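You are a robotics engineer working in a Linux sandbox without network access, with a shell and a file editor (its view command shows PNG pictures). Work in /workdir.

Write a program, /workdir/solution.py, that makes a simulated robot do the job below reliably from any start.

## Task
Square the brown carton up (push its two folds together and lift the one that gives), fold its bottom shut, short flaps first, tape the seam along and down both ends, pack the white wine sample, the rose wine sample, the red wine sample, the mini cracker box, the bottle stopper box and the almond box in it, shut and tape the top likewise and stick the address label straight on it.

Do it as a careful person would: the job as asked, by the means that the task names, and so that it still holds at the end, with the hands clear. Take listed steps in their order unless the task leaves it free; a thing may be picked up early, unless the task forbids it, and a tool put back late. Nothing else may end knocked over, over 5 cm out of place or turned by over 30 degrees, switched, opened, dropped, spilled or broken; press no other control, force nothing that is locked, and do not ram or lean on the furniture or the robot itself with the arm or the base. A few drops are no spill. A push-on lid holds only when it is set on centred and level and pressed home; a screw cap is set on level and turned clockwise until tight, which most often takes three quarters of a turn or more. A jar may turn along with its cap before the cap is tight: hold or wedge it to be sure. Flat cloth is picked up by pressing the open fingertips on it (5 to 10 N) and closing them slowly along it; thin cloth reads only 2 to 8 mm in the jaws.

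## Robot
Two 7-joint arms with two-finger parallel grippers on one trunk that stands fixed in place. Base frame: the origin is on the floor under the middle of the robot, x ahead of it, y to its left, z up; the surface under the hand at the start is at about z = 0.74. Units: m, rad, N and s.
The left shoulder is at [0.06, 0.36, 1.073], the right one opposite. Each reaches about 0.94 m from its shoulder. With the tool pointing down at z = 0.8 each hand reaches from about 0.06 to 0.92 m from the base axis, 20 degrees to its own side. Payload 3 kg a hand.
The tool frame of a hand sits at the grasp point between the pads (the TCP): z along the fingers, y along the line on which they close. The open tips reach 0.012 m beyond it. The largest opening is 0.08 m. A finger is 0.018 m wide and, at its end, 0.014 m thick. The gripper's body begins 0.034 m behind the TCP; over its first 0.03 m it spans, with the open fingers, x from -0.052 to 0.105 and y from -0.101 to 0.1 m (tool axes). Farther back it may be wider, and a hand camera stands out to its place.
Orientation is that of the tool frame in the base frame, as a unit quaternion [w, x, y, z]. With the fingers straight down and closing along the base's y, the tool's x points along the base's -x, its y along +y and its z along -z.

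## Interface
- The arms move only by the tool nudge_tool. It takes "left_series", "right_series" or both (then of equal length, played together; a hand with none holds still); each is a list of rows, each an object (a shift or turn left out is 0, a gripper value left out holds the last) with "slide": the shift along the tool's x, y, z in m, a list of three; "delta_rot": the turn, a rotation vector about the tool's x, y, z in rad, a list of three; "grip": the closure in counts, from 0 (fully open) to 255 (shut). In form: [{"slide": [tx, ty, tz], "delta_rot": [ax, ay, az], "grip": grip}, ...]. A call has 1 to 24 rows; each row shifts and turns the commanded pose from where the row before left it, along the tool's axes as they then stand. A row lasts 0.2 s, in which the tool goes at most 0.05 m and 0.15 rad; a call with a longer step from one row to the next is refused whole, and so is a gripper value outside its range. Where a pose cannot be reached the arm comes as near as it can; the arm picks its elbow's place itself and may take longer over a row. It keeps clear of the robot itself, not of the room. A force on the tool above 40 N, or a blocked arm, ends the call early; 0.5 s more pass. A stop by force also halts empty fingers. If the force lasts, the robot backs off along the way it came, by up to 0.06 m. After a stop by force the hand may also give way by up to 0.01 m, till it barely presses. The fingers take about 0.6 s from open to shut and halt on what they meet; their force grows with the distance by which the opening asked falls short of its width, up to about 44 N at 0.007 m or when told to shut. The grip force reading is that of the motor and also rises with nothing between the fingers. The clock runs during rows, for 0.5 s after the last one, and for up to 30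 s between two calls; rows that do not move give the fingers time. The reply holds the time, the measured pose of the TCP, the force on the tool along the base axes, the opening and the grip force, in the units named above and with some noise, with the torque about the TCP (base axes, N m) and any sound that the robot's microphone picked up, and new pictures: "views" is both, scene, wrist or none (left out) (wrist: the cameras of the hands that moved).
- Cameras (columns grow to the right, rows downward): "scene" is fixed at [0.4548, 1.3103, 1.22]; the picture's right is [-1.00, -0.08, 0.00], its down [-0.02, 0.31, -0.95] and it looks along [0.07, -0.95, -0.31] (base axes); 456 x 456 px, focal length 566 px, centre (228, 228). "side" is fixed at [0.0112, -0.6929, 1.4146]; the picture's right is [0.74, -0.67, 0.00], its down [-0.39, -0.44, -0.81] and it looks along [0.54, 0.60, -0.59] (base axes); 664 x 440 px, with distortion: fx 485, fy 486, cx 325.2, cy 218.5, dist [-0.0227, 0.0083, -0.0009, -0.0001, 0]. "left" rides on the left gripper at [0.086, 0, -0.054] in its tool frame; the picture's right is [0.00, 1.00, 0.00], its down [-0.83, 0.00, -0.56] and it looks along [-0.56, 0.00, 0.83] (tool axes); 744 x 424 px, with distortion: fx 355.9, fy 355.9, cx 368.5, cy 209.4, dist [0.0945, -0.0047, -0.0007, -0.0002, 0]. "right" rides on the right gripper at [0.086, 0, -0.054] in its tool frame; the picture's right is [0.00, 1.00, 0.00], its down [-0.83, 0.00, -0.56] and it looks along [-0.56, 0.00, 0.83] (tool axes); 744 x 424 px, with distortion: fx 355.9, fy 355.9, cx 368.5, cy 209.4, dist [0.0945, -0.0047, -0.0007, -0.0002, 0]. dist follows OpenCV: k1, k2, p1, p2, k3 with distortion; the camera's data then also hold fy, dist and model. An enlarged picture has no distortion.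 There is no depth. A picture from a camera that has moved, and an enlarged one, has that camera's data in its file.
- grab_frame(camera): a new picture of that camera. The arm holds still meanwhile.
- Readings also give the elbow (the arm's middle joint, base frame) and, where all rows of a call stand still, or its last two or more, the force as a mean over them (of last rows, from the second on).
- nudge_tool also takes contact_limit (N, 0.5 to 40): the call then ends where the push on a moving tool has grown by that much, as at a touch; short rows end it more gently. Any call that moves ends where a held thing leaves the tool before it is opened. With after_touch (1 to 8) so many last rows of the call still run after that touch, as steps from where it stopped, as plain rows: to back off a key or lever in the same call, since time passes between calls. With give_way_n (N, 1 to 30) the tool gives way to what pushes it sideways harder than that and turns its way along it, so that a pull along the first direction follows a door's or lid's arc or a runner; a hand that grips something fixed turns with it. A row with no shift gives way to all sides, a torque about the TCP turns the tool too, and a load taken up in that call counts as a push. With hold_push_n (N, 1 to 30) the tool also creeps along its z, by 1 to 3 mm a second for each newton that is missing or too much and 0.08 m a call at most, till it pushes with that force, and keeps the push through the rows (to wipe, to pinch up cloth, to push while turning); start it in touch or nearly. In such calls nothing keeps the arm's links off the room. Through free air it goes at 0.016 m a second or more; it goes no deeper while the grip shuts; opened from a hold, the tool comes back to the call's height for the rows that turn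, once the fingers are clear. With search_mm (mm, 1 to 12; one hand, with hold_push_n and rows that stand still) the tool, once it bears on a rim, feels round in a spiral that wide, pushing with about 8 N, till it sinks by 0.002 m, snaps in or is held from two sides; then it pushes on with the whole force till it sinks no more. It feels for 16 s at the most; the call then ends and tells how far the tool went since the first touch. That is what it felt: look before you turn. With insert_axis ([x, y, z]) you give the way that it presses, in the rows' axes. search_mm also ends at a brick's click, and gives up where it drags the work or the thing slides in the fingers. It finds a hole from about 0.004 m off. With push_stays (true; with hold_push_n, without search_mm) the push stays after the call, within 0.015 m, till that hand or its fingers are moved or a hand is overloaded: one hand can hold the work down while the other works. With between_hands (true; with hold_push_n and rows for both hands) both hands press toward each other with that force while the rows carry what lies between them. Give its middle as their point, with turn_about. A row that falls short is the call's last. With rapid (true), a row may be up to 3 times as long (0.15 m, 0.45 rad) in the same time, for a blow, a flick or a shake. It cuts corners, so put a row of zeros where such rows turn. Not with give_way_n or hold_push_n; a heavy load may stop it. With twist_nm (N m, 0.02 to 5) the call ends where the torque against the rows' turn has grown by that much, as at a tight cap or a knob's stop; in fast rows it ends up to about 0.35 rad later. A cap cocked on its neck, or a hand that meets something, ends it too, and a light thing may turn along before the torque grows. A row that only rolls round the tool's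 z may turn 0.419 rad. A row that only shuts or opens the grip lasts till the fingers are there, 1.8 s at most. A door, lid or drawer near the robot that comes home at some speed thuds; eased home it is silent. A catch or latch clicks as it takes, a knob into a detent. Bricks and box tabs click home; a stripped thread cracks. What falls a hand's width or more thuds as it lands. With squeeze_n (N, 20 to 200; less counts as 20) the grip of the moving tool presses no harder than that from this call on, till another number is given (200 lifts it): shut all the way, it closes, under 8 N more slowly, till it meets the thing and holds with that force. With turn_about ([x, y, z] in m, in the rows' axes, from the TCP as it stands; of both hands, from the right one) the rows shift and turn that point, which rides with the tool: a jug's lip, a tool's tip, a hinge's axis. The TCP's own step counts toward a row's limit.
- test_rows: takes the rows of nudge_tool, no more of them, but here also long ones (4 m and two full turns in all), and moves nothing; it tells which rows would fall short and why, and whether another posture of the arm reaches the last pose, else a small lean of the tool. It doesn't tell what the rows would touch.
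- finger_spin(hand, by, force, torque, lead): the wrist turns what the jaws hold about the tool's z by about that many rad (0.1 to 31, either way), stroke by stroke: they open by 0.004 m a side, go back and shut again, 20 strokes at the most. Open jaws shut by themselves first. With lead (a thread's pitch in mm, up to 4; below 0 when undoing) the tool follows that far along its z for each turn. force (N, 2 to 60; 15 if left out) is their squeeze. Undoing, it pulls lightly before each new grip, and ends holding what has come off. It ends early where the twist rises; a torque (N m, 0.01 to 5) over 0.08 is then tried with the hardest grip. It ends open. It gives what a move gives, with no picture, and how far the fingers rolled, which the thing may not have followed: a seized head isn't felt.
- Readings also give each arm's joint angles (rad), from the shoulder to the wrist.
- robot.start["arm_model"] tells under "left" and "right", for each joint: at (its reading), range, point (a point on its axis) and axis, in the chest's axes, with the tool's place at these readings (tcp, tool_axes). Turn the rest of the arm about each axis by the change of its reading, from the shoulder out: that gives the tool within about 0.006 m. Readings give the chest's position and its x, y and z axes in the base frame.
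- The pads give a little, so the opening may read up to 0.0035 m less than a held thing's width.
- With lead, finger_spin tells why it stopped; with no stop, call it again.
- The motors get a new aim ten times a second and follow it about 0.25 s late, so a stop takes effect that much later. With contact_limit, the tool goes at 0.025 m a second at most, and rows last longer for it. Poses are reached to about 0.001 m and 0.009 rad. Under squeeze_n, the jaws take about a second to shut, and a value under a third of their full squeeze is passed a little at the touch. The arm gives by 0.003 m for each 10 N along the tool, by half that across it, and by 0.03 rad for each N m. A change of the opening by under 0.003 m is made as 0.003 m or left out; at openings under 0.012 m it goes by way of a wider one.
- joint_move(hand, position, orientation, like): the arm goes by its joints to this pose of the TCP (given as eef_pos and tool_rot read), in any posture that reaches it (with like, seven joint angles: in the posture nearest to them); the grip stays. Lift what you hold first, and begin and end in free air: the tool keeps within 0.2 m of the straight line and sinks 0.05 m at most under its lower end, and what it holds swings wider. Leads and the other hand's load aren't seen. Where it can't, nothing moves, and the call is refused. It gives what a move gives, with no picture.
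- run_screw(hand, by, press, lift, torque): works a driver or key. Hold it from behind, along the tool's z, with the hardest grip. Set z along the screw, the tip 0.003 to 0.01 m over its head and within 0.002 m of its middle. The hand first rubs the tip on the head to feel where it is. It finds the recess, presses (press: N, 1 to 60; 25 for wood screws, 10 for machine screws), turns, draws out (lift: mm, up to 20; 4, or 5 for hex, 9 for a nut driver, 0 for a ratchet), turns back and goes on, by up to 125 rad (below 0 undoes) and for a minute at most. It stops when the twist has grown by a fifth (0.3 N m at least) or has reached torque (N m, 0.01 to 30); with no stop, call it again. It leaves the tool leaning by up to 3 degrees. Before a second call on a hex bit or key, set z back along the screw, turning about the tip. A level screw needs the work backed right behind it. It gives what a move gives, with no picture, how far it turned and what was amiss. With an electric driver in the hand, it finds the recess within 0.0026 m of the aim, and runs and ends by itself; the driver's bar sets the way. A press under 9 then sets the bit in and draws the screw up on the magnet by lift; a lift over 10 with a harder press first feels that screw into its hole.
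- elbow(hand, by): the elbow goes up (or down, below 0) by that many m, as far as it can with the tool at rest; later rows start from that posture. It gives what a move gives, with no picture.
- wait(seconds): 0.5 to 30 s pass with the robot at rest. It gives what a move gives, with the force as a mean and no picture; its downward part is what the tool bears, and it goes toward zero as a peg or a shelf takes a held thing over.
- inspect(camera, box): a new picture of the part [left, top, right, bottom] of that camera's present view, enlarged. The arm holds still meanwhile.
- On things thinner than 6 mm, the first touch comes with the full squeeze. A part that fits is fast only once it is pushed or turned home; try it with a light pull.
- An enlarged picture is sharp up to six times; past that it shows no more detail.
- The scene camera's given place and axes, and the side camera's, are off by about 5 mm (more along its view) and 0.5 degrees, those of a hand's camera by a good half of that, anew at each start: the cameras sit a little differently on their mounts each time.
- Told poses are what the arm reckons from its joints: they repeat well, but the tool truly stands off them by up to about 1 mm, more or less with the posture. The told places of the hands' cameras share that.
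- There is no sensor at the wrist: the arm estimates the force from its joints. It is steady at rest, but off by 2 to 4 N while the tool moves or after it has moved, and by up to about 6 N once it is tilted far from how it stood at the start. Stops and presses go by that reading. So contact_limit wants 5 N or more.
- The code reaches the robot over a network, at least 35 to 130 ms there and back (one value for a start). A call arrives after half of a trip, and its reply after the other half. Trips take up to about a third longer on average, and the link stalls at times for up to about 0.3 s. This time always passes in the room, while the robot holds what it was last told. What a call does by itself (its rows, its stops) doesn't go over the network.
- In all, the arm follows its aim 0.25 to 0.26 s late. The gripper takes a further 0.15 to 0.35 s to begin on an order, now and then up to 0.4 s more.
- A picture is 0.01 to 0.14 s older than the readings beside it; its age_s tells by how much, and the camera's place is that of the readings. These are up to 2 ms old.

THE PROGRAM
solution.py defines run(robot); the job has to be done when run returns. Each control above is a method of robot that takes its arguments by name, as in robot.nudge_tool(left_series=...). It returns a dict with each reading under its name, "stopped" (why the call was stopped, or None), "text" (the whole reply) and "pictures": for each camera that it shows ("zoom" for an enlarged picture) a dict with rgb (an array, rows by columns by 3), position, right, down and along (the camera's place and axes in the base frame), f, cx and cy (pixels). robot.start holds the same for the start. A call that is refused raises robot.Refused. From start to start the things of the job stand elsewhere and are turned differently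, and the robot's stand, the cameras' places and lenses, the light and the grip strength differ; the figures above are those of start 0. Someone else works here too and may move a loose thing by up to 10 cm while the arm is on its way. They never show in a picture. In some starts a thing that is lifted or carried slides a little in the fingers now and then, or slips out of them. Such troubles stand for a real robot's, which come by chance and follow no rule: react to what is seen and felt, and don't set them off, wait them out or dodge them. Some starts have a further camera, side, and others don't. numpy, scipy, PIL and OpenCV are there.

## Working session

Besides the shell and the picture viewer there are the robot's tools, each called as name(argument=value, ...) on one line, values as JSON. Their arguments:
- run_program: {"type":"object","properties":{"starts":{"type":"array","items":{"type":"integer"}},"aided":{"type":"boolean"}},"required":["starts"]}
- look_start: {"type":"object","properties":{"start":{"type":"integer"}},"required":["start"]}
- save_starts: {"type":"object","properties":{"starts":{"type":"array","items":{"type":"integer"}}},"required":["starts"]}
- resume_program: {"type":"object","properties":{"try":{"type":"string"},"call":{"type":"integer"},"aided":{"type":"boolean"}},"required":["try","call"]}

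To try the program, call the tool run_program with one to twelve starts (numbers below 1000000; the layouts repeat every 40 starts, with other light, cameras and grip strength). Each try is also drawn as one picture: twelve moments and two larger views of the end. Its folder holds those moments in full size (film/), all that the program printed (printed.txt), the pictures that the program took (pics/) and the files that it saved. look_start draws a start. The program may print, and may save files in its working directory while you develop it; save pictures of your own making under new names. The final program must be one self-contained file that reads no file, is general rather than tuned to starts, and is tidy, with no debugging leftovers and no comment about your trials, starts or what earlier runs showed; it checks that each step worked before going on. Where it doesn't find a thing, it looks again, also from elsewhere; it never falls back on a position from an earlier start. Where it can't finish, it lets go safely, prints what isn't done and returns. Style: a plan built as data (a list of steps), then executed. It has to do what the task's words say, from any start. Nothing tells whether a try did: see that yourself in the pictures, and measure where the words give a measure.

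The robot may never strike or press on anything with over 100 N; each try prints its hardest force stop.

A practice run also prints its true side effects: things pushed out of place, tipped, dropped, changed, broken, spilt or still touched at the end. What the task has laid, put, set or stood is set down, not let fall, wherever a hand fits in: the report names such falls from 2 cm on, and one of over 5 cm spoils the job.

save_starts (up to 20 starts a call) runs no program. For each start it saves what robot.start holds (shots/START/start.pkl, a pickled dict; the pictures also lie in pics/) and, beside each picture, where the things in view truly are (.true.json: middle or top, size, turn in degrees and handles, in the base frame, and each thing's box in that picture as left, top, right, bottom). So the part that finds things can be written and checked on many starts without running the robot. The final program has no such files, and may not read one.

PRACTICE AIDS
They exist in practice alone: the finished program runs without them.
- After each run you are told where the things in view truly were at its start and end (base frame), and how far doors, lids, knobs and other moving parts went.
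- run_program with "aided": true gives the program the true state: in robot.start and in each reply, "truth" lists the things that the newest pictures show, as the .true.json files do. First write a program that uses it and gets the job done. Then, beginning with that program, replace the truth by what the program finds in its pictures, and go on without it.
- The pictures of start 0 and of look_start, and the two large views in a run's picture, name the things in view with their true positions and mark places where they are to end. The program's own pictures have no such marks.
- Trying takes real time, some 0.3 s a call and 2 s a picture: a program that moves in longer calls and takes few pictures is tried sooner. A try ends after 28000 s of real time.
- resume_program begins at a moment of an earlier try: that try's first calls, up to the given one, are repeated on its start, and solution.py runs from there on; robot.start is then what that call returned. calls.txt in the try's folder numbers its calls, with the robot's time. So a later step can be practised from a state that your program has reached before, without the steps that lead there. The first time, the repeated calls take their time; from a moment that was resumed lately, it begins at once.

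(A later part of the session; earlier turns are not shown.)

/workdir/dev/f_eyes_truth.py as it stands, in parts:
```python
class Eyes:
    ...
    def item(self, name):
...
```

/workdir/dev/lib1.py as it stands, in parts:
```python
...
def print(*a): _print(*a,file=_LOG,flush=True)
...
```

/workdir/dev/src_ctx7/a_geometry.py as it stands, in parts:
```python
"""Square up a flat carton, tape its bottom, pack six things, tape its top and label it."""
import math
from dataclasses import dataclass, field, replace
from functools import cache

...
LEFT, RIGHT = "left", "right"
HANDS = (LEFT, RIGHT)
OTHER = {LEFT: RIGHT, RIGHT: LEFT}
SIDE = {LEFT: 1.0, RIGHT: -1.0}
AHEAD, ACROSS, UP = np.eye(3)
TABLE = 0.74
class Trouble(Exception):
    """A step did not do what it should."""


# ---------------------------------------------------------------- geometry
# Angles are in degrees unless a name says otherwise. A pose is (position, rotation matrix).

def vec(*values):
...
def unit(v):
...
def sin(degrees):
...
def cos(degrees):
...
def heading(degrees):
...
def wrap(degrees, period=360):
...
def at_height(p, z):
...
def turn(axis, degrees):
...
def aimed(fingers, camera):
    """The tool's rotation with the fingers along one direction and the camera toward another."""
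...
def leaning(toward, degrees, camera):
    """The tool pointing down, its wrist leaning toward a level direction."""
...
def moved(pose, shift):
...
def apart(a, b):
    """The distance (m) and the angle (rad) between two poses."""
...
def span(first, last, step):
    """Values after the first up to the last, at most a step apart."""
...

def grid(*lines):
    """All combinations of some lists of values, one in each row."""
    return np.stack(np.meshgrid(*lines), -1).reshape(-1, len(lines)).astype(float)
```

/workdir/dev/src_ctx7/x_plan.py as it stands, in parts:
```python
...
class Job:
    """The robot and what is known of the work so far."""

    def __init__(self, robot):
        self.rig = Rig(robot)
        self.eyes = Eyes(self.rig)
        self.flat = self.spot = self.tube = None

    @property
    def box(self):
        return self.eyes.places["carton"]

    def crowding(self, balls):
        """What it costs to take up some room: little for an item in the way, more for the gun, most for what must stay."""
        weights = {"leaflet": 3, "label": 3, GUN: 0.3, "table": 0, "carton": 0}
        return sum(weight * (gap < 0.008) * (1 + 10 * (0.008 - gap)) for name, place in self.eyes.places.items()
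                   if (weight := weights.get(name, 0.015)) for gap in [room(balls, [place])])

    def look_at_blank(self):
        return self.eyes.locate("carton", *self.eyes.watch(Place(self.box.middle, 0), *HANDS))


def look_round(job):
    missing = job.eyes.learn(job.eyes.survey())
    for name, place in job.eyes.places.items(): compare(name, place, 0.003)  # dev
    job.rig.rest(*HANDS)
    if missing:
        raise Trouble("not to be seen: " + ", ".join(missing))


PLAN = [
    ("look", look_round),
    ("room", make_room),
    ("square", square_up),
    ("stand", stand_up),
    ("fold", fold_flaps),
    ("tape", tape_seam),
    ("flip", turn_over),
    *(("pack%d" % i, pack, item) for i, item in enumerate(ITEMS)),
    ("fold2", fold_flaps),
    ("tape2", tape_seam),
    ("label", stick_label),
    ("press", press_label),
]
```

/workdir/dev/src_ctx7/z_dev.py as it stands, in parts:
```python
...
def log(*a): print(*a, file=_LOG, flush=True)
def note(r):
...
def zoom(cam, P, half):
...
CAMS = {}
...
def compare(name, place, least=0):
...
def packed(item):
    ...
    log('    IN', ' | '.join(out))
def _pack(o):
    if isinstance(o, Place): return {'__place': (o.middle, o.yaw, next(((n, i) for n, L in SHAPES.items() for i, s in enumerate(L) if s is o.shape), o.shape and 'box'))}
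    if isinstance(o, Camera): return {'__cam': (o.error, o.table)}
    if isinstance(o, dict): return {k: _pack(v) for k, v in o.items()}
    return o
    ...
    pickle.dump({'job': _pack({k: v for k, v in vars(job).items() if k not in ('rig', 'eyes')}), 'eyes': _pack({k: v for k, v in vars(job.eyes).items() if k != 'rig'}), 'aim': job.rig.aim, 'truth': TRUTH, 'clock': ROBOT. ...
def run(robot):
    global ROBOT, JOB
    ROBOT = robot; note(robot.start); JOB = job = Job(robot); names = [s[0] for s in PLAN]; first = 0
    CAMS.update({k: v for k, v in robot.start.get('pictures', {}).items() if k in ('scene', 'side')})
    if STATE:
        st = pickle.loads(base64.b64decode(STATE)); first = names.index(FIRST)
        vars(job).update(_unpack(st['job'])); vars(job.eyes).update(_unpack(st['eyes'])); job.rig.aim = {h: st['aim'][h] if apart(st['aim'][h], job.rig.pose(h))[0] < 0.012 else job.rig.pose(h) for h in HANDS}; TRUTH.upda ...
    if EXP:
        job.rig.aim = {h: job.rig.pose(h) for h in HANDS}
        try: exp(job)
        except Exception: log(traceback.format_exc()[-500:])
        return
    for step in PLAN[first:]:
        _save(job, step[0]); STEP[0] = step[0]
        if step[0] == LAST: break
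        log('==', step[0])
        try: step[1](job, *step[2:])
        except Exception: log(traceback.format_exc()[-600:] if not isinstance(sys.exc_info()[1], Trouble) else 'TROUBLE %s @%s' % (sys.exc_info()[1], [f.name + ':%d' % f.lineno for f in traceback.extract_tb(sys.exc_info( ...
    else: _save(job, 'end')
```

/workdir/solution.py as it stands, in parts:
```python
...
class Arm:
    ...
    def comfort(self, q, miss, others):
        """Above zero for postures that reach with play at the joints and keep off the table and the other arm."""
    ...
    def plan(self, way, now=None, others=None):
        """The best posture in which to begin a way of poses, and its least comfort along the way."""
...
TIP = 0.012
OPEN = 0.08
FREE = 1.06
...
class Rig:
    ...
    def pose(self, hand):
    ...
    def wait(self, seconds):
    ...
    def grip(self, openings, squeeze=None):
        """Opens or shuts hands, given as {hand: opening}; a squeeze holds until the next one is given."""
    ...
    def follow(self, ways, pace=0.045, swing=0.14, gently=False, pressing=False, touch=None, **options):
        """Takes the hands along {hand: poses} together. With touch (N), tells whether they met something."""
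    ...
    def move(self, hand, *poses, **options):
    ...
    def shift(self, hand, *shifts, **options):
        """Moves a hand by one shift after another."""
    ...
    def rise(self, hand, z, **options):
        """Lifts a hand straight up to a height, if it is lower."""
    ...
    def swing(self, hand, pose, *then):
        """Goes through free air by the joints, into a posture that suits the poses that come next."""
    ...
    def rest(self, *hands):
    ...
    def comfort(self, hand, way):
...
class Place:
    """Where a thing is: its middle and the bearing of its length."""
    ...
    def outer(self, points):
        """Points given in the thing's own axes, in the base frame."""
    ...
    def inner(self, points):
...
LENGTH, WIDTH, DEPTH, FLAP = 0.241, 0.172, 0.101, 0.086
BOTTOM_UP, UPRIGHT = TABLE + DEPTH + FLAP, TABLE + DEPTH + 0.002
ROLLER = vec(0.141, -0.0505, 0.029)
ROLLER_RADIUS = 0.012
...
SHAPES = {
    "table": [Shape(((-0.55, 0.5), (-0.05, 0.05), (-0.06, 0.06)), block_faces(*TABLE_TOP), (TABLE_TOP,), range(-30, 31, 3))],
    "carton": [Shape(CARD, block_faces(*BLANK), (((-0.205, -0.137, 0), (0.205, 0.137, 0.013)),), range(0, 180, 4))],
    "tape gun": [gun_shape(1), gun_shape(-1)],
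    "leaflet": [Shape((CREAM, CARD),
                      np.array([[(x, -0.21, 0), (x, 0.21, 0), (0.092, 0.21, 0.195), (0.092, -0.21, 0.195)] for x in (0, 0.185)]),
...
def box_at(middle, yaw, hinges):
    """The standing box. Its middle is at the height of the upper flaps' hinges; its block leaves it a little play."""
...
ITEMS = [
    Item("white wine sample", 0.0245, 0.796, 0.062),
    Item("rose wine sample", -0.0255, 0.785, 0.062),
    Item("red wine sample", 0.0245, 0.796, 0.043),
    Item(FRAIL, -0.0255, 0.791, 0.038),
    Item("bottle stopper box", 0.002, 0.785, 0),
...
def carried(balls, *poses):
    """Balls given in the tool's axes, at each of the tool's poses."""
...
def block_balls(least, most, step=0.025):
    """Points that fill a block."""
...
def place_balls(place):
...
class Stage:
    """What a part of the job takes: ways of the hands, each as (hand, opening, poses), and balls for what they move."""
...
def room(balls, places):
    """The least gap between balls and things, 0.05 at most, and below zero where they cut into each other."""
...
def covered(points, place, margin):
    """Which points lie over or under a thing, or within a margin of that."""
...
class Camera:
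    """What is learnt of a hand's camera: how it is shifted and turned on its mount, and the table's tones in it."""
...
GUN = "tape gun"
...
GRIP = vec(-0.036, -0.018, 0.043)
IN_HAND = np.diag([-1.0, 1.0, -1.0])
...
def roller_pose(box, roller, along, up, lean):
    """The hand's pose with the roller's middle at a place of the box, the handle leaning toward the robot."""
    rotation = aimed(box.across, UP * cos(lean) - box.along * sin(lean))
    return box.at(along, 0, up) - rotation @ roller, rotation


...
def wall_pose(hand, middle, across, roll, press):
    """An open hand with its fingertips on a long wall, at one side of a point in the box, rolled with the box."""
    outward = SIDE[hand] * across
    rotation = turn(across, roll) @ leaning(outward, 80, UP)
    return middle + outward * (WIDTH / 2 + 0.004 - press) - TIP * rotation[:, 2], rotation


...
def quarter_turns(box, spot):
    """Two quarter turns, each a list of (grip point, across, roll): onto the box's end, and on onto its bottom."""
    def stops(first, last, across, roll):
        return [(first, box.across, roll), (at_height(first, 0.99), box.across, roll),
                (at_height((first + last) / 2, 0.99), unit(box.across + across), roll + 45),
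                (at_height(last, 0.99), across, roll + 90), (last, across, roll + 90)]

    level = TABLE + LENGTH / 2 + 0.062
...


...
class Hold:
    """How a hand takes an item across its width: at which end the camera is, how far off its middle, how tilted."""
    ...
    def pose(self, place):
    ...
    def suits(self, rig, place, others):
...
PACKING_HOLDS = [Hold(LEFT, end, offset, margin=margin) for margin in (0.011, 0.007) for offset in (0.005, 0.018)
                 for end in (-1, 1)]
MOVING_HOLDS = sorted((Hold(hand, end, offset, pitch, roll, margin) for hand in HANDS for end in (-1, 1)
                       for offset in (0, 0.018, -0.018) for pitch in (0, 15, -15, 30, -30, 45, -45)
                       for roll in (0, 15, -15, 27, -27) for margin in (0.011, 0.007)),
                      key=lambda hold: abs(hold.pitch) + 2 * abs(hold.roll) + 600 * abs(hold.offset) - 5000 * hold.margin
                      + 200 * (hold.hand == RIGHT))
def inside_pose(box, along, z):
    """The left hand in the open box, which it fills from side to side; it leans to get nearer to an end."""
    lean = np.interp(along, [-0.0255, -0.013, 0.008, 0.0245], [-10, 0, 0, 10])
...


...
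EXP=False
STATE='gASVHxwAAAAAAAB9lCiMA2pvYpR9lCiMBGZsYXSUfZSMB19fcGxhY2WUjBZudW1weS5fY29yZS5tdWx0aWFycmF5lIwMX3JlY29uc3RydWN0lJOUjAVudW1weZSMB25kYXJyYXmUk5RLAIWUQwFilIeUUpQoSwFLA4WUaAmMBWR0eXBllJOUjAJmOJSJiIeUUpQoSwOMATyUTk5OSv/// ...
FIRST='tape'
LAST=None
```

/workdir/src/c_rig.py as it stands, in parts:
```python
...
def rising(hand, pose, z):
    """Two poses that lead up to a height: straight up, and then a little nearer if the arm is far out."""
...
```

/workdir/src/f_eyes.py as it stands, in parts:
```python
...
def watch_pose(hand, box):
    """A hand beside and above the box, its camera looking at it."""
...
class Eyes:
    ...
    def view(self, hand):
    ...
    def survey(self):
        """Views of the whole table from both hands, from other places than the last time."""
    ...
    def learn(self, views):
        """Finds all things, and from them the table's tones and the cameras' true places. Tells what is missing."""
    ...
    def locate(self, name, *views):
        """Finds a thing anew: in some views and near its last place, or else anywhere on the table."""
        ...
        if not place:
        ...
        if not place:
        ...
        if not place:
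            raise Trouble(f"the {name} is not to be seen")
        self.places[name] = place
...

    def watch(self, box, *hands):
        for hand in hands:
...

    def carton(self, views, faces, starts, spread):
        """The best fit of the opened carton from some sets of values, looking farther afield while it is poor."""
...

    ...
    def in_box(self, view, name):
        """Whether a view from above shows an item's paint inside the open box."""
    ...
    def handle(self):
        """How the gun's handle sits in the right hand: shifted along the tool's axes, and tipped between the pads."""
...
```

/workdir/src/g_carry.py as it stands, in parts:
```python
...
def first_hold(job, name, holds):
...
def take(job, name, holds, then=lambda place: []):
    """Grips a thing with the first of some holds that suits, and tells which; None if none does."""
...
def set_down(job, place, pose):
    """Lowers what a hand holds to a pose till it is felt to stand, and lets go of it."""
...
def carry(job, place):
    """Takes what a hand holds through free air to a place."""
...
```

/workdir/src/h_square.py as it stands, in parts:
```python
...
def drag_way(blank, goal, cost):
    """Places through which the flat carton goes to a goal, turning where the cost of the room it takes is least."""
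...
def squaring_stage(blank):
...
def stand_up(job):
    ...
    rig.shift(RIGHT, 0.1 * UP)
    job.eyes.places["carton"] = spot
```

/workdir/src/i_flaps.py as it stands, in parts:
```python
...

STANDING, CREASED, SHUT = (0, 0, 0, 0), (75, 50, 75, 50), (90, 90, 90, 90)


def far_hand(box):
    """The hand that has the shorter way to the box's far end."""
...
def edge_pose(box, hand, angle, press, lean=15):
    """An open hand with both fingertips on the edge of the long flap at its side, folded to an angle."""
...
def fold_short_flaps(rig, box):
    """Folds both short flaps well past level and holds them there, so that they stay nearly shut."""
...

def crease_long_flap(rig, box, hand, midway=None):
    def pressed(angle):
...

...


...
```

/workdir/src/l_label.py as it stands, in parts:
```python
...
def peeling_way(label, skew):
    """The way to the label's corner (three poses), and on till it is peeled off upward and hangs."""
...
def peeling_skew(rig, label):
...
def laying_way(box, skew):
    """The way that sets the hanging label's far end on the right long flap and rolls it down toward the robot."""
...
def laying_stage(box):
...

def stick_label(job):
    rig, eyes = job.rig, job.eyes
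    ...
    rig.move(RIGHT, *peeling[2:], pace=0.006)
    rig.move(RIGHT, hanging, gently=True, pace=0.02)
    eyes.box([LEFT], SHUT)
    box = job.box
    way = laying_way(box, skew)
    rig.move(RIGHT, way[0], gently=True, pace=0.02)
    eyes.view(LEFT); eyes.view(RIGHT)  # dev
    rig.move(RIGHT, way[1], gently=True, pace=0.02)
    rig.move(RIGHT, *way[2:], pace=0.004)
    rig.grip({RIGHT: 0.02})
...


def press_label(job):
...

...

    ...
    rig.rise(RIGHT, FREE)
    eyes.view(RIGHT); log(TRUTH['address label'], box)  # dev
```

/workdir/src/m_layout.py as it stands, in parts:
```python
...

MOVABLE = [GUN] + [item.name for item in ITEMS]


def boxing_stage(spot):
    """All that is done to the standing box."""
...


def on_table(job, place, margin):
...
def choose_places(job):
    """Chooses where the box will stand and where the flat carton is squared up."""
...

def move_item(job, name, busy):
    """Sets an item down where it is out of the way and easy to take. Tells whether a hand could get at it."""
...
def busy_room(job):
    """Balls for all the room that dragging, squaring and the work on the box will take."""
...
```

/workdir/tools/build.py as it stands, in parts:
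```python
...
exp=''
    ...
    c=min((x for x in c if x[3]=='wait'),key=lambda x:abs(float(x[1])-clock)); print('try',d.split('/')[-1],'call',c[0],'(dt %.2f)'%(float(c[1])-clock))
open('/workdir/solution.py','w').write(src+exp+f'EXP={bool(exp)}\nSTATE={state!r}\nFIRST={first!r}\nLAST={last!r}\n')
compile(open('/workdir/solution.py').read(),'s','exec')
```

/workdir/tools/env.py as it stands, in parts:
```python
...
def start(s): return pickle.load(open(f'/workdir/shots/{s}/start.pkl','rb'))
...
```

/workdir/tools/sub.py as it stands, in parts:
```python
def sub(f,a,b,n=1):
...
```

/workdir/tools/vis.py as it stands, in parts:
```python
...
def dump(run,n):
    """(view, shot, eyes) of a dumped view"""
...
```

```bash
cd /workdir && cat > src/j_tape.py <<'E'


# ---------------------------------------------------------------- taping
# The right hand holds the gun upright from the side and draws it from the far end toward the robot.

CORNER = LENGTH / 2 + 0.002
WALL = CORNER + ROLLER_RADIUS
GUN_BALLS = np.array([(*IN_HAND @ (vec(x, y, 0.029) - GRIP), radius) for x, y, radius in
                      ((0.036, 0.009, 0.058), (0.125, -0.036, 0.036), (-0.14, -0.018, 0.02))])


def gun_raising(gun):
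    """The poses that lift the gun off the table, point it ahead and roll it onto its edge."""
    p, rotation = GUN_HOLD.pose(gun)
    yaws = span(wrap(gun.yaw), np.clip(wrap(gun.yaw), -25, 25), 30)
    p = p + (0.075 if abs(wrap(gun.yaw)) < 25 else 0.11) * UP
    flat = [(p, turn(UP, yaw - gun.yaw) @ rotation) for yaw in (gun.yaw, *yaws)]
    along, edge = heading(yaws[-1]), -0.0265 * heading(yaws[-1] + 90) - GRIP[2] * UP
    return flat + [(p + edge - turn(along, a) @ edge + 0.0015 * a * UP, turn(along, a) @ flat[-1][1])
                   for a in (3, 7, 13, 20, 30, 45, 60, 75, 90)]


def gun_stage(gun):
    way = gun_raising(gun)
    return Stage([(RIGHT, 0.05, [GUN_HOLD.pose(gun), *way[:-9], way[-4], way[-1]])], [carried(GUN_BALLS, *way)])


def roller_pose(box, along, up, lean):
    """The hand's pose with the roller's middle at a place of the box, the handle leaning toward the robot."""
    rotation = aimed(box.across, UP * cos(lean) - box.along * sin(lean))
    return box.at(along, 0, up) - rotation @ IN_HAND @ (ROLLER - GRIP), rotation


def taping_stage(box):
    way = [roller_pose(box, *stop) for stop in
           ((WALL + 0.025, 0.04, 0), (WALL + 0.025, -0.055, 0), (WALL, 0.002, -10), (0.03, 0.01, 8), (-CORNER, 0.01, 48),
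            (-WALL, -0.057, 55), (-WALL - 0.025, -0.057, 37))]
    return Stage([(RIGHT, 0.022, way)], [carried(GUN_BALLS, *way)])


class Seat:
    """How far the gun has slid and tipped in the right hand since it was gripped."""

    def __init__(self, eyes):
        self.eyes, self.first, self.change = eyes, eyes.handle(), np.zeros(4)

    def check(self):
        """Looks at the handle again, and tells whether it sits well enough to begin a stroke."""
        change = self.eyes.handle() - self.first
        self.change = change * (np.abs(change) > (0.0035, 1, 0.002, 1))
        return (np.abs(self.change) < (0.012, 1, 0.004, 8)).all()

    def made_up(self, pose):
        """The hand's pose that puts the gun where it would be at a pose, had it not slid."""
        rotation = pose[1] @ turn(ACROSS, -self.change[3])
        return pose[0] - rotation @ self.change[:3], rotation


def turn_gun(job):
    """For a gun that lay upside down: the left hand holds it by the handle's end and turns it round."""
    rig = job.rig
    side = vec(0.52, min(-0.1, job.box.middle[1] - 0.24), 1.02), aimed(ACROSS, UP)
    turning = [(side[0] + 0.014 * ACROSS + 0.1 * UP, aimed(-UP, heading(yaw))) for yaw in (90, 135, 180, 225, 270)]
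    rig.move(RIGHT, side, gently=True)
    job.seat.check()
    rig.move(RIGHT, job.seat.made_up(side))
    rig.grip({LEFT: 0.05})
    rig.swing(LEFT, moved(turning[0], 0.06 * UP + 0.15 * ACROSS), *turning)
    rig.move(LEFT, moved(turning[0], 0.06 * UP))
    rig.move(LEFT, turning[0], pace=0.01)
    rig.grip({LEFT: 0}, squeeze=200)
    if rig.holds(LEFT, 0.022):
        rig.grip({RIGHT: 0.05})
        rig.move(RIGHT, moved(side, -0.1 * ACROSS), pace=0.02)
        rig.move(LEFT, *turning[1:], gently=True)
        rig.move(RIGHT, side, pace=0.01)
        rig.grip({RIGHT: 0}, squeeze=200)
    handed = rig.holds(LEFT, 0.022)
    rig.grip({LEFT: OPEN})
    rig.shift(LEFT, 0.06 * UP, 0.25 * ACROSS, pace=0.02)
    if not handed:
        raise Trouble("the left hand missed the tape gun")


def take_gun(job):
    for _ in range(3):
        if gun_suits(job, job.eyes.places[GUN]):
            break
        move_thing(job, GUN, busy_room(job, taping_stage(job.spot)))
    if not take(job, GUN, [GUN_HOLD], lambda gun: gun_stage(gun).ways[0][2]):
        raise Trouble("the tape gun is out of reach")
    gun = job.eyes.places[GUN]
    job.seat = Seat(job.eyes)
    job.rig.shift(RIGHT, *np.outer([0.002, 0.004, 0.006, 0.008, 0.01, 0.012, 0.012, 0.01, 0.006, 0.003], UP))
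    job.rig.move(RIGHT, *gun_raising(gun), gently=True)
    if gun.shape is not SHAPES[GUN][0]:
        turn_gun(job)
        gun.shape = SHAPES[GUN][0]


def lay_gun(job, gun):
    rig = job.rig
    job.seat.check()
    way = [job.seat.made_up(pose) for pose in gun_raising(gun)[::-1]]
    rig.move(RIGHT, (at_height(way[0][0], max(rig.aim[RIGHT][0][2], way[0][0][2])), way[0][1]), *way, gently=True)
    set_down(job, gun, moved(GUN_HOLD.pose(gun), job.seat.change[0] * gun.along))


def tape_seam(job):
    rig, eyes = job.rig, job.eyes
    centre_box(job)
    take_gun(job)
    box, seat = job.box, job.seat

    def at(along, up, lean):
        return seat.made_up(roller_pose(box, along, up, lean))

    shut = box.at(-0.02, 0, TIP + 0.002 - 0.006), aimed(-UP, -box.along)
    rig.move(RIGHT, moved(at(WALL + 0.025, 0.04, 0), -0.2 * box.across), at(WALL + 0.025, 0.04, 0),
             at(WALL + 0.025, -0.05, 0), gently=True)
    rig.grip({LEFT: OPEN})
    rig.swing(LEFT, moved(shut, 0.13 * UP + 0.12 * box.across), moved(shut, 0.1 * UP), shut)
    rig.move(LEFT, moved(shut, 0.1 * UP), moved(shut, 0.05 * UP))
    rig.move(LEFT, shut, pace=0.005, pressing=True)
    if not seat.check():
        raise Trouble("the tape gun has slid in the hand")
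    rig.move(RIGHT, at(WALL + 0.012, -0.055, 0), at(WALL - 0.003, -0.055, 0), at(WALL - 0.003, 0.002, -10),
             *(at(CORNER + (0.009 + 0.001 * sin(a)) * cos(a), 0.002 + 0.0105 * sin(a), -10) for a in span(0, 90, 15)),
             at(0.095, 0.0115, 0), pace=0.004, pressing=True)
    rotation = leaning(box.across, 40, box.across)
    steady = box.at(-0.02, 0.055, 0.008 - 0.005) - TIP * rotation[:, 2], rotation
    rig.shift(LEFT, 0.04 * UP, pace=0.01)
    rig.shift(LEFT, 0.03 * UP + 0.05 * box.across - 0.03 * box.along)
    rig.move(LEFT, moved(steady, 0.04 * UP + 0.02 * box.across - 0.03 * box.along), moved(steady, 0.015 * UP))
    rig.move(LEFT, steady, pace=0.002, pressing=True)
    seat.check()
    rig.move(RIGHT, *(at(s, 0.0115, np.interp(s, [-CORNER, 0.03, 0.095], [48, 8, 0])) for s in span(0.095, -CORNER, 0.01)),
             pace=0.02, pressing=True)
    seat.check()
    rig.move(RIGHT, *(at(-CORNER - 0.009 * sin(a), 0.002 + 0.0105 * cos(a), 48 + a / 13) for a in span(0, 90, 15)),
             at(-WALL + 0.003, -0.057, 55), pace=0.004, pressing=True)
    cut = False
    for first, last in ((55, 37), (37, 31)):
        if not cut:
            rig.move(RIGHT, *(at(-WALL + 0.002, -0.057, lean) for lean in span(first, last, 2)), pace=0.008, pressing=True)
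            cut = "snap" in rig.reading["text"]
    rig.move(RIGHT, at(-WALL - 0.025, -0.057, 40), pace=0.006)
    rig.shift(LEFT, 0.02 * UP + 0.01 * box.across, 0.12 * UP + 0.15 * box.across)
    rig.move(RIGHT, at(-WALL - 0.04, 0.06, 30), gently=True)
    rig.move(LEFT, watch_pose(LEFT, box))
    coming = labelling_stage(job) if box.middle[2] == UPRIGHT else boxing_stage(job.spot)
    lay_gun(job, gun_parking(job, busy_room(job, coming)) or eyes.places[GUN])
    tape_pictures(box)  # dev
    if min(eyes.box(HANDS, SHUT, CREASED)[1::2]) < 75 or not cut:
        raise Trouble("the seam is not taped")
E
cat > src/k_pack.py <<'E'


# ---------------------------------------------------------------- shifting the box and turning it over

def wall_pose(hand, middle, across, roll, press):
    """An open hand with its fingertips on a long wall, at one side of a point in the box, rolled with the box."""
    outward = SIDE[hand] * across
    rotation = turn(across, roll) @ leaning(outward, 80, UP)
    return middle + outward * (WIDTH / 2 + 0.004 - press) - TIP * rotation[:, 2], rotation


def wall_poses(stops, press):
    return {hand: [wall_pose(hand, *stop, press) for stop in stops] for hand in HANDS}


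def quarter_turns(box, spot):
    """Two quarter turns, each a list of (grip point, across, roll): onto the box's end, and on onto its bottom."""
    def stops(first, last, across, roll):
        return [(first, box.across, roll), (at_height(first, 0.99), box.across, roll),
                (at_height((first + last) / 2, 0.99), unit(box.across + across), roll + 45),
                (at_height(last, 0.99), across, roll + 90), (last, across, roll + 90)]

    level = TABLE + LENGTH / 2 + 0.062
    return (stops(box.at(-0.06, 0, -0.04), at_height(box.at(0.055), level), box.across, -30),
            stops(at_height(box.at(0.009), level), at_height(spot.at(0.06), UPRIGHT - 0.015), spot.across, -90))


def turning_stage(box):
    first, second = quarter_turns(box, box)
    swept = carried(block_balls((-0.17, -0.09, -0.17), (0.17, 0.09, -0.15)), (box.middle, box.axes))
    return Stage([(hand, OPEN, way + wall_poses(second[-1:], -0.03)[hand])
                  for hand, way in wall_poses(first + second, 0).items()], [swept])


def come_to_walls(rig, stops):
    rig.grip({LEFT: OPEN, RIGHT: OPEN})
    for hand, way in wall_poses(stops, -0.03).items():
        rig.swing(hand, moved(way[0], (FREE - way[0][0][2]) * UP + 0.05 * SIDE[hand] * stops[0][1]), *way)


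def leave_walls(rig, box):
    rig.follow({hand: [moved(rig.aim[hand], 0.04 * SIDE[hand] * box.across + 0.25 * UP)] for hand in HANDS})


def centre_box(job):
    """Slides the box back to its spot between both hands, if it has strayed."""
    rig, box, spot = job.rig, job.box, job.spot
    if np.linalg.norm((box.middle - spot.middle)[:2]) < 0.025 and abs(box.yaw - spot.yaw) < 7:
        return
    folds = job.eyes.box(HANDS, *FOLD_STATES)
    stops = [(at_height(place.at(0.06), box.middle[2] - 0.012), place.across, 0) for place in (job.box, spot)]
    come_to_walls(rig, stops)
    rig.follow(wall_poses(stops[:1], -0.03))
    rig.follow(wall_poses(stops, 0.003), pace=0.004, swing=0.03, pressing=True)
    rig.follow(wall_poses(stops[1:], -0.03), pace=0.006)
    leave_walls(rig, spot)
    job.eyes.places["carton"] = box_at(spot.middle, spot.yaw, box.middle[2])
    job.eyes.box(HANDS, folds)


def turn_over(job):
    rig = job.rig
    if job.box.middle[2] == BOTTOM_UP:
        first, second = quarter_turns(job.box, job.spot)
        come_to_walls(rig, second if job.on_end else first + second)
        for stops in (first, second)[job.on_end:]:
            middle, across, roll = stops[-1]
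            rig.follow(wall_poses(stops[:1], -0.03))
            rig.follow(wall_poses(stops[:1], 0.004), pace=0.004, pressing=True)
            rig.follow(wall_poses(stops[1:-1] + [(middle + 0.012 * UP, across, roll)], 0.004),
                       pace=0.02, swing=0.1, gently=True, pressing=True)
            rig.follow(wall_poses([(middle - 0.002 * UP, across, roll)], 0.004), pace=0.002, pressing=True)
            job.on_end = not job.on_end
            rig.follow(wall_poses(stops[-1:], -0.03), pace=0.006)
        job.eyes.places["carton"] = box_at(job.spot.middle, job.spot.yaw, UPRIGHT)
        leave_walls(rig, job.spot)
    job.eyes.box(HANDS, STANDING)


# ---------------------------------------------------------------- packing

def inside_pose(box, along, z):
    """The left hand in the open box, which it fills from side to side; it leans to get nearer to an end."""
    lean = np.interp(along, [-0.0255, -0.013, 0.008, 0.0245], [-10, 0, 0, 10])
    return at_height(box.at(along, -0.0255), z), leaning(-box.along, lean, box.across)


def shove(rig, box, item):
    """Pushes an item toward its end of the box with the back of a finger, unless something lies in the finger's way."""
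    side = np.sign(item.along)
    rig.grip({LEFT: 0})
    rig.move(LEFT, inside_pose(box, -0.016 * side, 0.805), pace=0.02)
    if rig.move(LEFT, inside_pose(box, -0.016 * side, 0.787), inside_pose(box, 0, 0.779), pace=0.003, touch=8):
        return
    rig.grip({LEFT: 2 * (item.shove - 0.022)})
    rocking = (0.008, -0.008, 0.004) if item is ITEMS[1] else (0.008,)
    rig.move(LEFT, *(inside_pose(box, along * side, 0.779) for along in rocking), pace=0.004)
    rig.shift(LEFT, 0.03 * UP - 0.004 * side * box.along, pace=0.01)


def put_in(job, item):
    rig, eyes = job.rig, job.eyes
    rig.move(LEFT, *rising(LEFT, rig.aim[LEFT], FREE), gently=True)
    eyes.box([RIGHT], STANDING)
    box, width = job.box, rig.width(LEFT)
    rig.swing(LEFT, inside_pose(box, 0, 1.04), inside_pose(box, item.along, item.height))
    rig.move(LEFT, inside_pose(box, 0, 0.88), gently=True, pace=0.02)
    if not rig.move(LEFT, inside_pose(box, item.along, item.height + 0.015), pace=0.004, touch=8):
        rig.move(LEFT, inside_pose(box, item.along, item.height), pace=0.002, touch=6)
    low = rig.aim[LEFT][0][2] < item.height + 0.012
    rig.grip({LEFT: width + 0.012})
    job.held = None
    rig.shift(LEFT, 0.025 * UP, pace=0.01)
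    if item.shove and low:
        shove(rig, box, item)
    rig.move(LEFT, inside_pose(box, 0, 0.88), inside_pose(box, 0, 1.04), pace=0.03)


def is_packed(job, item):
    over = inside_pose(job.box, 0, 1.04)
    if sum(apart(job.rig.aim[LEFT], over)) > 0.05:
        job.rig.swing(LEFT, over)
    return job.eyes.in_box(job.eyes.view(LEFT), item.name)


def pack(job, item):
    centre_box(job)
    job.eyes.come_to_watch(job.box, RIGHT)
    try:
        if not take(job, item.name, PACKING_HOLDS):
            clear_items(job, busy_room(job, boxing_stage(job.spot)), [item.name])
            take(job, item.name, PACKING_HOLDS)
    except Unseen as unseen:
        print(f"{unseen} on the table; looking into the box")
    if job.held:
        put_in(job, item)
    if not is_packed(job, item):
        raise Trouble(f"the {item.name} is not in the box")
    del job.eyes.places[item.name]
    packed(item)  # dev
E
python3 - <<'E'
exec(open('/workdir/tools/sub.py').read())
sub('a_geometry.py','''    """A step did not do what it should."""
''','''    """A step did not do what it should."""


class Unseen(Trouble):
    """A thing was not found from anywhere."""
''')
sub('a_geometry.py','import math\n','import math\nfrom contextlib import suppress\n')
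sub('a_geometry.py','[1:]\n\n\n\ndef grid','[1:]\n\n\ndef grid')
sub('f_eyes.py','raise Trouble(f"the {name} is not to be seen")','raise Unseen(f"the {name} is not to be seen")')
cut('f_eyes.py','    def watch(self','    def carton(','''    def come_to_watch(self, box, *hands):
        for hand in hands:
            if sum(apart(self.rig.aim[hand], watch_pose(hand, box))) > 0.15:
                self.rig.swing(hand, watch_pose(hand, box))

    def watch(self, box, *hands):
        self.come_to_watch(box, *hands)
        return list(map(self.view, hands))

''')
# flaps: re-entrant
sub('i_flaps.py','(90, 90, 90, 90)\n','(90, 90, 90, 90)\nFOLD_STATES = STANDING, (72, 0, 72, 0), (75, 50, 75, 0), (75, 0, 75, 50), CREASED, SHUT\n')
cut('i_flaps.py','def crease_long_flap',None,'''def crease_long_flap(rig, box, hand, first=0.0, midway=None):
    """Folds a long flap flat from the angle at which it stands, and holds it there so that it stays half shut."""
    def pressed(angle):
        return edge_pose(box, hand, angle, 0.0045, np.interp(angle, [0, 35, 60], [15, 30, 15]) if midway else 15)

    rig.move(hand, edge_pose(box, hand, first, -0.05), edge_pose(box, hand, first, -0.012))
    rig.move(hand, pressed(first), pace=0.002, pressing=True)
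    rig.move(hand, *map(pressed, span(first, 35, 4)), pressing=True)
    if midway:
        midway()
    rig.move(hand, *map(pressed, span(35, 88, 5)), pressing=True)
    rig.wait(4)
    rig.move(hand, *(edge_pose(box, hand, a, np.interp(a, [30, 88], [-0.005, 0.002])) for a in span(88, 30, 7)))
    rig.move(hand, moved(rig.aim[hand], 0.06 * UP + 0.1 * SIDE[hand] * box.across), watch_pose(hand, box))


def fold_three_flaps(job):
    """Short flaps first; one hand holds them down till the first long flap is over them."""
    rig, holder = job.rig, far_hand(job.box)
    folder = OTHER[holder]
    fold_short_flaps(rig, job.box)
    rig.shift(folder, 0.3 * SIDE[folder] * job.box.across + 0.08 * UP)
    rig.swing(folder, watch_pose(folder, job.box), *(edge_pose(job.box, folder, angle, 0) for angle in (0, 88)))
    job.eyes.box([folder], (72, 0, 72, 0))
    box = job.box
    hold = box.at(0, 0.05 * SIDE[holder], TIP - 0.004), aimed(-UP, SIDE[holder] * box.across)

    def let_go():
        rig.shift(holder, 0.03 * UP, pace=0.01)
        rig.shift(holder, 0.085 * UP)
        rig.move(holder, watch_pose(holder, box))

    rig.move(holder, moved(hold, 0.11 * UP), moved(hold, 0.05 * UP))
    rig.move(holder, hold, pace=0.005, pressing=True)
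    crease_long_flap(rig, box, folder, midway=let_go)


def fold_flaps(job):
    rig, eyes = job.rig, job.eyes
    rig.grip({LEFT: OPEN, RIGHT: OPEN})
    for _ in range(5):
        folds = dict(zip(HANDS, eyes.box(HANDS, *FOLD_STATES[:-1])[1::2]))
        hand = min(folds, key=folds.get)
        if folds[hand] > 30:
            return
        if max(folds.values()) < 30:
            centre_box(job)
            fold_three_flaps(job)
        else:
            crease_long_flap(rig, job.box, hand, folds[hand] * (folds[hand] > 8))
    raise Trouble("a long flap stands up again")
''')
# label
sub('l_label.py','def stick_label(job):','''def labelling_stage(job):
    label = job.eyes.places["label"]
    return Stage([(RIGHT, 0.03, peeling_way(label, peeling_skew(job.rig, label))), *laying_stage(job.box).ways])


def peel_label(job):''')
sub('l_label.py','''    rig.move(RIGHT, hanging, gently=True, pace=0.02)
    eyes.box([LEFT], SHUT)
    box = job.box
    way = laying_way(box, skew)''','''    rig.move(RIGHT, hanging, gently=True, pace=0.02)


def lay_label(job):
    rig, eyes = job.rig, job.eyes
    eyes.box([LEFT], SHUT)
    box = job.box
    way = laying_way(box, peeling_skew(rig, eyes.places["label"]))''')
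sub('l_label.py',"""    eyes.view(LEFT); eyes.view(RIGHT)  # dev
""","""    eyes.view(LEFT); eyes.view(RIGHT); rig.move(LEFT, watch_pose(LEFT, Place(box.at(0.05, -0.04), box.yaw + 50))); eyes.view(LEFT)  # dev
""")
sub('l_label.py',"log(TRUTH['address label'], box)","label_report(box)")
cut('m_layout.py','MOVABLE = ','def boxing_stage','')
cut('m_layout.py','def move_item(',None,'''def busy_room(job, *stages):
    """Balls for the room that some stages take near the table."""
    balls = np.vstack([stage.balls() for stage in stages])
    return balls[balls[:, 2] - balls[:, 3] < TABLE + 0.12]


def packable(job, place, others, holds=PACKING_HOLDS):
    return any(hold.suits(job.rig, place, others) for hold in holds)


def item_parking(job, name, hold, busy):
    """The nearest place that is out of the way and good for packing from; the right hand just passes an item on."""
    now, others = job.eyes.places[name], job.eyes.others(name)
    box = [box_at(job.spot.middle, job.spot.yaw, UPRIGHT)] * (hold.hand == LEFT)
    places = [Place(at_height(p, TABLE), p[2], now.shape)
              for p in grid(np.arange(0.34, 0.85, 0.025), np.arange(-0.2, 0.75, 0.025), range(0, 360, 45))
              if max(math.hypot(p[0] - 0.06, p[1] - 0.36 * SIDE[hand]) for hand in (LEFT, hold.hand)) < 0.78]
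    places.sort(key=lambda place: np.linalg.norm(place.middle - now.middle) + 0.0005 * abs(wrap(place.yaw - now.yaw)))
    return next((place for gap in (0.035, 0.015) for place in places
                 if on_table(job, place, 0.025) and room(place_balls(place), others) > gap
                 and (hold.hand == RIGHT or room(busy, [place]) > 0.015)
                 and packable(job, place, others + box, PACKING_HOLDS[:2]) and hold.suits(job.rig, place, others)), None)


def gun_suits(job, gun):
    stage = gun_stage(gun)
    others = job.eyes.others(GUN) + [job.spot]
    return room(stage.balls(), others) > 0.001 and GUN_HOLD.suits(job.rig, gun, others) and stage.comfort(job.rig) > 0.1


def gun_parking(job, busy, hold=GUN_HOLD):
    """The gun's own place, or the nearest to it that is out of the way."""
    home, shape = job.gun_home, job.eyes.places[GUN].shape
    places = [Place(at_height(p, TABLE), p[2], shape)
              for p in grid(np.arange(0.38, 0.87, 0.02), np.arange(-0.7, -0.05, 0.02), range(-105, 106, 15))]
    places.sort(key=lambda place: np.linalg.norm(place.middle - home.middle) + 0.002 * abs(place.yaw))
    choices = [(Place(home.middle, home.yaw, shape), 0.002)] + [(place, 0.012) for place in places]
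    return next((place for place, gap in choices
                 if covered(place.outer(grid((-0.04, 0.15), (-0.06, 0.06), 0)), job.eyes.places["table"], -gap).all()
                 and room(place_balls(place), job.eyes.others(GUN)) > gap and room(busy, [place]) > gap
                 and room(gun_stage(place).balls(), job.eyes.others(GUN)) > gap / 2
                 and gun_suits(job, place) and hold.suits(job.rig, place, job.eyes.others(GUN))), None)


def move_thing(job, name, busy):
    """Sets a thing down where it is out of the way and easy to take. Tells whether that could be done."""
    def parking(hold):
        level = replace(hold, roll=0)
        return gun_parking(job, busy, level) if name == GUN else item_parking(job, name, level, busy)

    holds = MOVING_HOLDS
    if name == GUN:
        holds = sorted((hold for hold in holds if not hold.offset), key=lambda hold: hold.hand == LEFT)
    hold = first_hold(job, name, holds)
    if not (hold and parking(hold) and (hold := take(job, name, holds))):
        return False
    carry(job, parking(hold) or job.eyes.places[name])
    return True


def clear_items(job, busy, names):
    """Moves those of some items that are in the way, or hard to take for packing, and any that hem them in."""
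    places, box = job.eyes.places, box_at(job.spot.middle, job.spot.yaw, UPRIGHT)
    for _ in range(12):
        awkward = [name for name in names
                   if room(busy, [places[name]]) < 0.006 or not packable(job, places[name], job.eyes.others(name) + [box])]
        log('    awkward', awkward)  # dev
        if not awkward:
            return
        beside = [item.name for item in ITEMS if item.name in places and item.name not in awkward
                  and room(place_balls(places[item.name]), [places[name] for name in awkward]) < 0.03]
        if not any(move_thing(job, name, busy) for name in awkward + beside):
            break
    raise Trouble(f"the {awkward[0]} cannot be got at")


def make_room(job):
    """Moves the gun and the items out of the way of the work, and to where they can be taken later."""
    choose_places(job)
    dragging = Stage([], list(map(place_balls, drag_way(job.eyes.places["carton"], job.flat, job.crowding))))
    busy = busy_room(job, dragging, squaring_stage(job.flat), boxing_stage(job.spot))
    clear_items(job, busy, [item.name for item in ITEMS])
    if room(busy, [job.eyes.places[GUN]]) < 0.002 or not gun_suits(job, job.eyes.places[GUN]):
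        place = gun_parking(job, busy)
        if not place:
            raise Trouble("there is no room for the tape gun")
        take_gun(job)
        lay_gun(job, place)
''')
cut('x_plan.py','        self.flat = self.spot','\n    @property','''        self.flat = self.spot = self.tube = self.gun_home = self.seat = self.held = None
        self.on_end = False
''')
cut('x_plan.py','def look_round',None,'''def look_round(job):
    missing = job.eyes.learn(job.eyes.survey())
    for name, place in job.eyes.places.items(): compare(name, place, 0.003)  # dev
    for name in missing:
        job.eyes.locate(name)
    job.gun_home = job.eyes.places[GUN]


def clear_hands(job):
    """Takes the hands off the work, puts back what they hold, and rests them."""
    rig = job.rig
    if job.held and not rig.holds(job.held[1].hand, job.eyes.places[job.held[0]].shape.width):
        job.held = None
    with suppress(Trouble):
        rig.follow({hand: [moved(rig.pose(hand), -0.03 * rig.pose(hand)[1][:, 2])] for hand in HANDS}, pace=0.01)
    for hand in sorted(HANDS, key=lambda hand: -rig.pose(hand)[0][2]):
        with suppress(Trouble):
            rig.rise(hand, 1.2 if job.held and job.held[0] == GUN else FREE + 0.03)
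    if job.held:
        name = job.held[0]
        (lay_gun if job.held[1] is GUN_HOLD else carry)(job, job.eyes.places[name])
    rig.rest(*HANDS)


@dataclass(frozen=True)
class Step:
    """A step of the plan. Each looks at the state of the work first and checks its result, so it can be tried again."""
    name: str
    action: object
    arguments: tuple = ()
    attempts: int = 4


PLAN = [
    Step("look round", look_round),
    Step("make room", make_room),
    Step("square the carton up", square_up),
    Step("stand the carton bottom up", stand_up),
    Step("fold the bottom shut", fold_flaps),
    Step("tape the bottom", tape_seam),
    Step("turn the box over", turn_over, attempts=2),
    *(Step(f"pack the {item.name}", pack, (item,)) for item in ITEMS),
    Step("fold the top shut", fold_flaps),
    Step("tape the top", tape_seam),
    Step("peel the label off", peel_label),
    Step("lay the label on", lay_label, attempts=2),
    Step("press the label down", press_label, attempts=2),
    Step("take the hands clear", clear_hands),
]


def carry_out(job, step):
    """Tells whether a step worked within its attempts."""
    mishaps = Trouble, job.rig.robot.Refused
    for _ in range(step.attempts):
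        try:
            if job.held:
                clear_hands(job)
            step.action(job, *step.arguments)
            return True
        except mishaps as mishap:
            print(f"{step.name}: {mishap}")
            trouble(job)  # dev
            with suppress(*mishaps):
                clear_hands(job)
    return False
''')
open('/workdir/src/y_run.py','w').write('''

def run(robot):
    job = Job(robot)
    for number, step in enumerate(PLAN):
        if not carry_out(job, step):
            print("Not done: " + "; ".join(step.name for step in PLAN[number:]))
            return
    print("The parcel is packed, taped and labelled.")
''')
sub('h_square.py','''    job.eyes.places["carton"] = spot
''','''    job.eyes.places["carton"] = spot
    rig.grip({LEFT: OPEN, RIGHT: OPEN})
''')
cut('z_dev.py','def _pack(o):',None,'''def true_seat(p, R):
    t = TRUTH.get('red tape gun')
    return np.round((R.T @ (vec(*t['centre']) - p) - IN_HAND @ (vec(0, 0, .029) - GRIP)) * 1000) if t else ''
def tape_pictures(box):
    if ZOOMS:
        zoom('scene', box.at(0, 0, -0.02), 0.17)
        if 'side' in CAMS: zoom('side', box.at(-0.04, 0, -0.01), 0.11)
def label_report(box):
    if t := TRUTH.get('address label'): log('    LABEL', np.round(box.inner(vec(*t['centre'])) * 1000), 'yaw %.1f tilt %s' % (wrap(t['yaw'] + 90 - box.yaw, 180), t['tilt']))
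ZOOMS = True; _T = [0]
def trouble(job):
    log('TROUBLE %s @%s' % (str(sys.exc_info()[1])[:110], ' '.join(f.name + ':%d' % f.lineno for f in traceback.extract_tb(sys.exc_info()[2])[1:])))
    _T[0] += 1; _save(job, 't%d' % _T[0])
    if _T[0] > 5: raise KeyboardInterrupt
def _pack(o):
    if isinstance(o, Place): return {'__place': (o.middle, o.yaw, next(((n, i) for n, L in SHAPES.items() for i, s in enumerate(L) if s is o.shape), o.shape and 'box'))}
    if isinstance(o, Camera): return {'__cam': (o.error, o.table)}
    if isinstance(o, Seat): return {'__seat': (o.first, o.change)}
    if isinstance(o, tuple) and len(o) == 2 and isinstance(o[1], Hold): return {'__held': (o[0], vars(o[1]))}
    if isinstance(o, dict): return {k: _pack(v) for k, v in o.items()}
    return o
def _unpack(o):
    if not isinstance(o, dict): return o
    if '__cam' in o: return Camera(*o['__cam'])
    if '__held' in o: h = Hold(**o['__held'][1]); return o['__held'][0], GUN_HOLD if h == GUN_HOLD else h
    if '__seat' in o: s = Seat.__new__(Seat); s.eyes = JOB.eyes; s.first, s.change = o['__seat']; return s
    if '__place' in o:
        m, y, s = o['__place']; return box_at(m, y, m[2]) if s == 'box' else Place(m, y, s and SHAPES[s[0]][s[1]])
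    return {k: _unpack(v) for k, v in o.items()}
def _save(job, name):
    pickle.dump({'job': _pack({k: v for k, v in vars(job).items() if k not in ('rig', 'eyes')}), 'eyes': _pack({k: v for k, v in vars(job.eyes).items() if k != 'rig'}), 'aim': job.rig.aim, 'truth': TRUTH, 'clock': ROBOT.wait(seconds=0.5)['clock']}, open('state_%s.pkl' % name, 'wb'))
NAMES = 'look room square stand fold tape flip pack0 pack1 pack2 pack3 pack4 pack5 fold2 tape2 peel lay press clear'.split()
def run(robot):
    global ROBOT, JOB
    ROBOT = robot; note(robot.start); JOB = job = Job(robot); first = 0; assert len(NAMES) == len(PLAN)
    CAMS.update({k: v for k, v in robot.start.get('pictures', {}).items() if k in ('scene', 'side')})
    if STATE:
        st = pickle.loads(base64.b64decode(STATE)); first = NAMES.index(FIRST)
        vars(job).update(_unpack(st['job'])); vars(job.eyes).update(_unpack(st['eyes'])); job.rig.aim = {h: st['aim'][h] if apart(st['aim'][h], job.rig.pose(h))[0] < 0.012 else job.rig.pose(h) for h in HANDS}; TRUTH.update(st['truth'])
        job.gun_home = job.gun_home or job.eyes.places.get(GUN)
        with suppress(Exception): CAMS['side'] = ROBOT.grab_frame(camera='side')['pictures']['side']
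    try:
        if EXP:
            job.rig.aim = {h: job.rig.pose(h) for h in HANDS}
            if not exp(job): return
        if STATE and AFTER_TROUBLE: clear_hands(job)
        for name, step in list(zip(NAMES, PLAN))[first:]:
            _save(job, name); STEP[0] = name
            if name == LAST: break
            log('==', name, '%.0f' % job.rig.reading['clock'], time.strftime('%H:%M'))
            if not carry_out(job, step): log('GAVE UP'); break
        else: _save(job, 'end'); log('DONE')
    except KeyboardInterrupt: log('TOO MANY')
    except Exception: log('CRASH', traceback.format_exc()[-700:])
''')
sub('/workdir/tools/build.py',"EXP={bool(exp)}","AFTER_TROUBLE={bool(a and re.match(r\"t[0-9]\",a[1]))}\\nEXP={bool(exp)}")
E
sed -i 's/def busy_room(job, \*stages)/def busy_room(*stages)/; s/busy_room(job, /busy_room(/' src/*.py
cat tools/env.py; python3 tools/build.py; python3 -m pyflakes solution.py 2>&1 | head
```

```text
"""exec the program's sources for offline work"""
import glob,pickle,sys
sys.path.insert(0,'/workdir/tools')
for _f in sorted(glob.glob('/workdir/src/[a-y]_*.py')): exec(compile(open(_f).read(),_f,'exec'))
np.set_printoptions(precision=3,suppress=True,linewidth=200)
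def start(s): return pickle.load(open(f'/workdir/shots/{s}/start.pkl','rb'))
ARM={h:Arm(start(0),h) for h in HANDS}
def show(h,way,tag=''):
    q,c=ARM[h].plan(way); print(tag,h,'c=%.2f'%c,q,'elb',ARM[h].chain(q[None])[2][0,3]); return q,c
python3.13: No module named pyflakes
```

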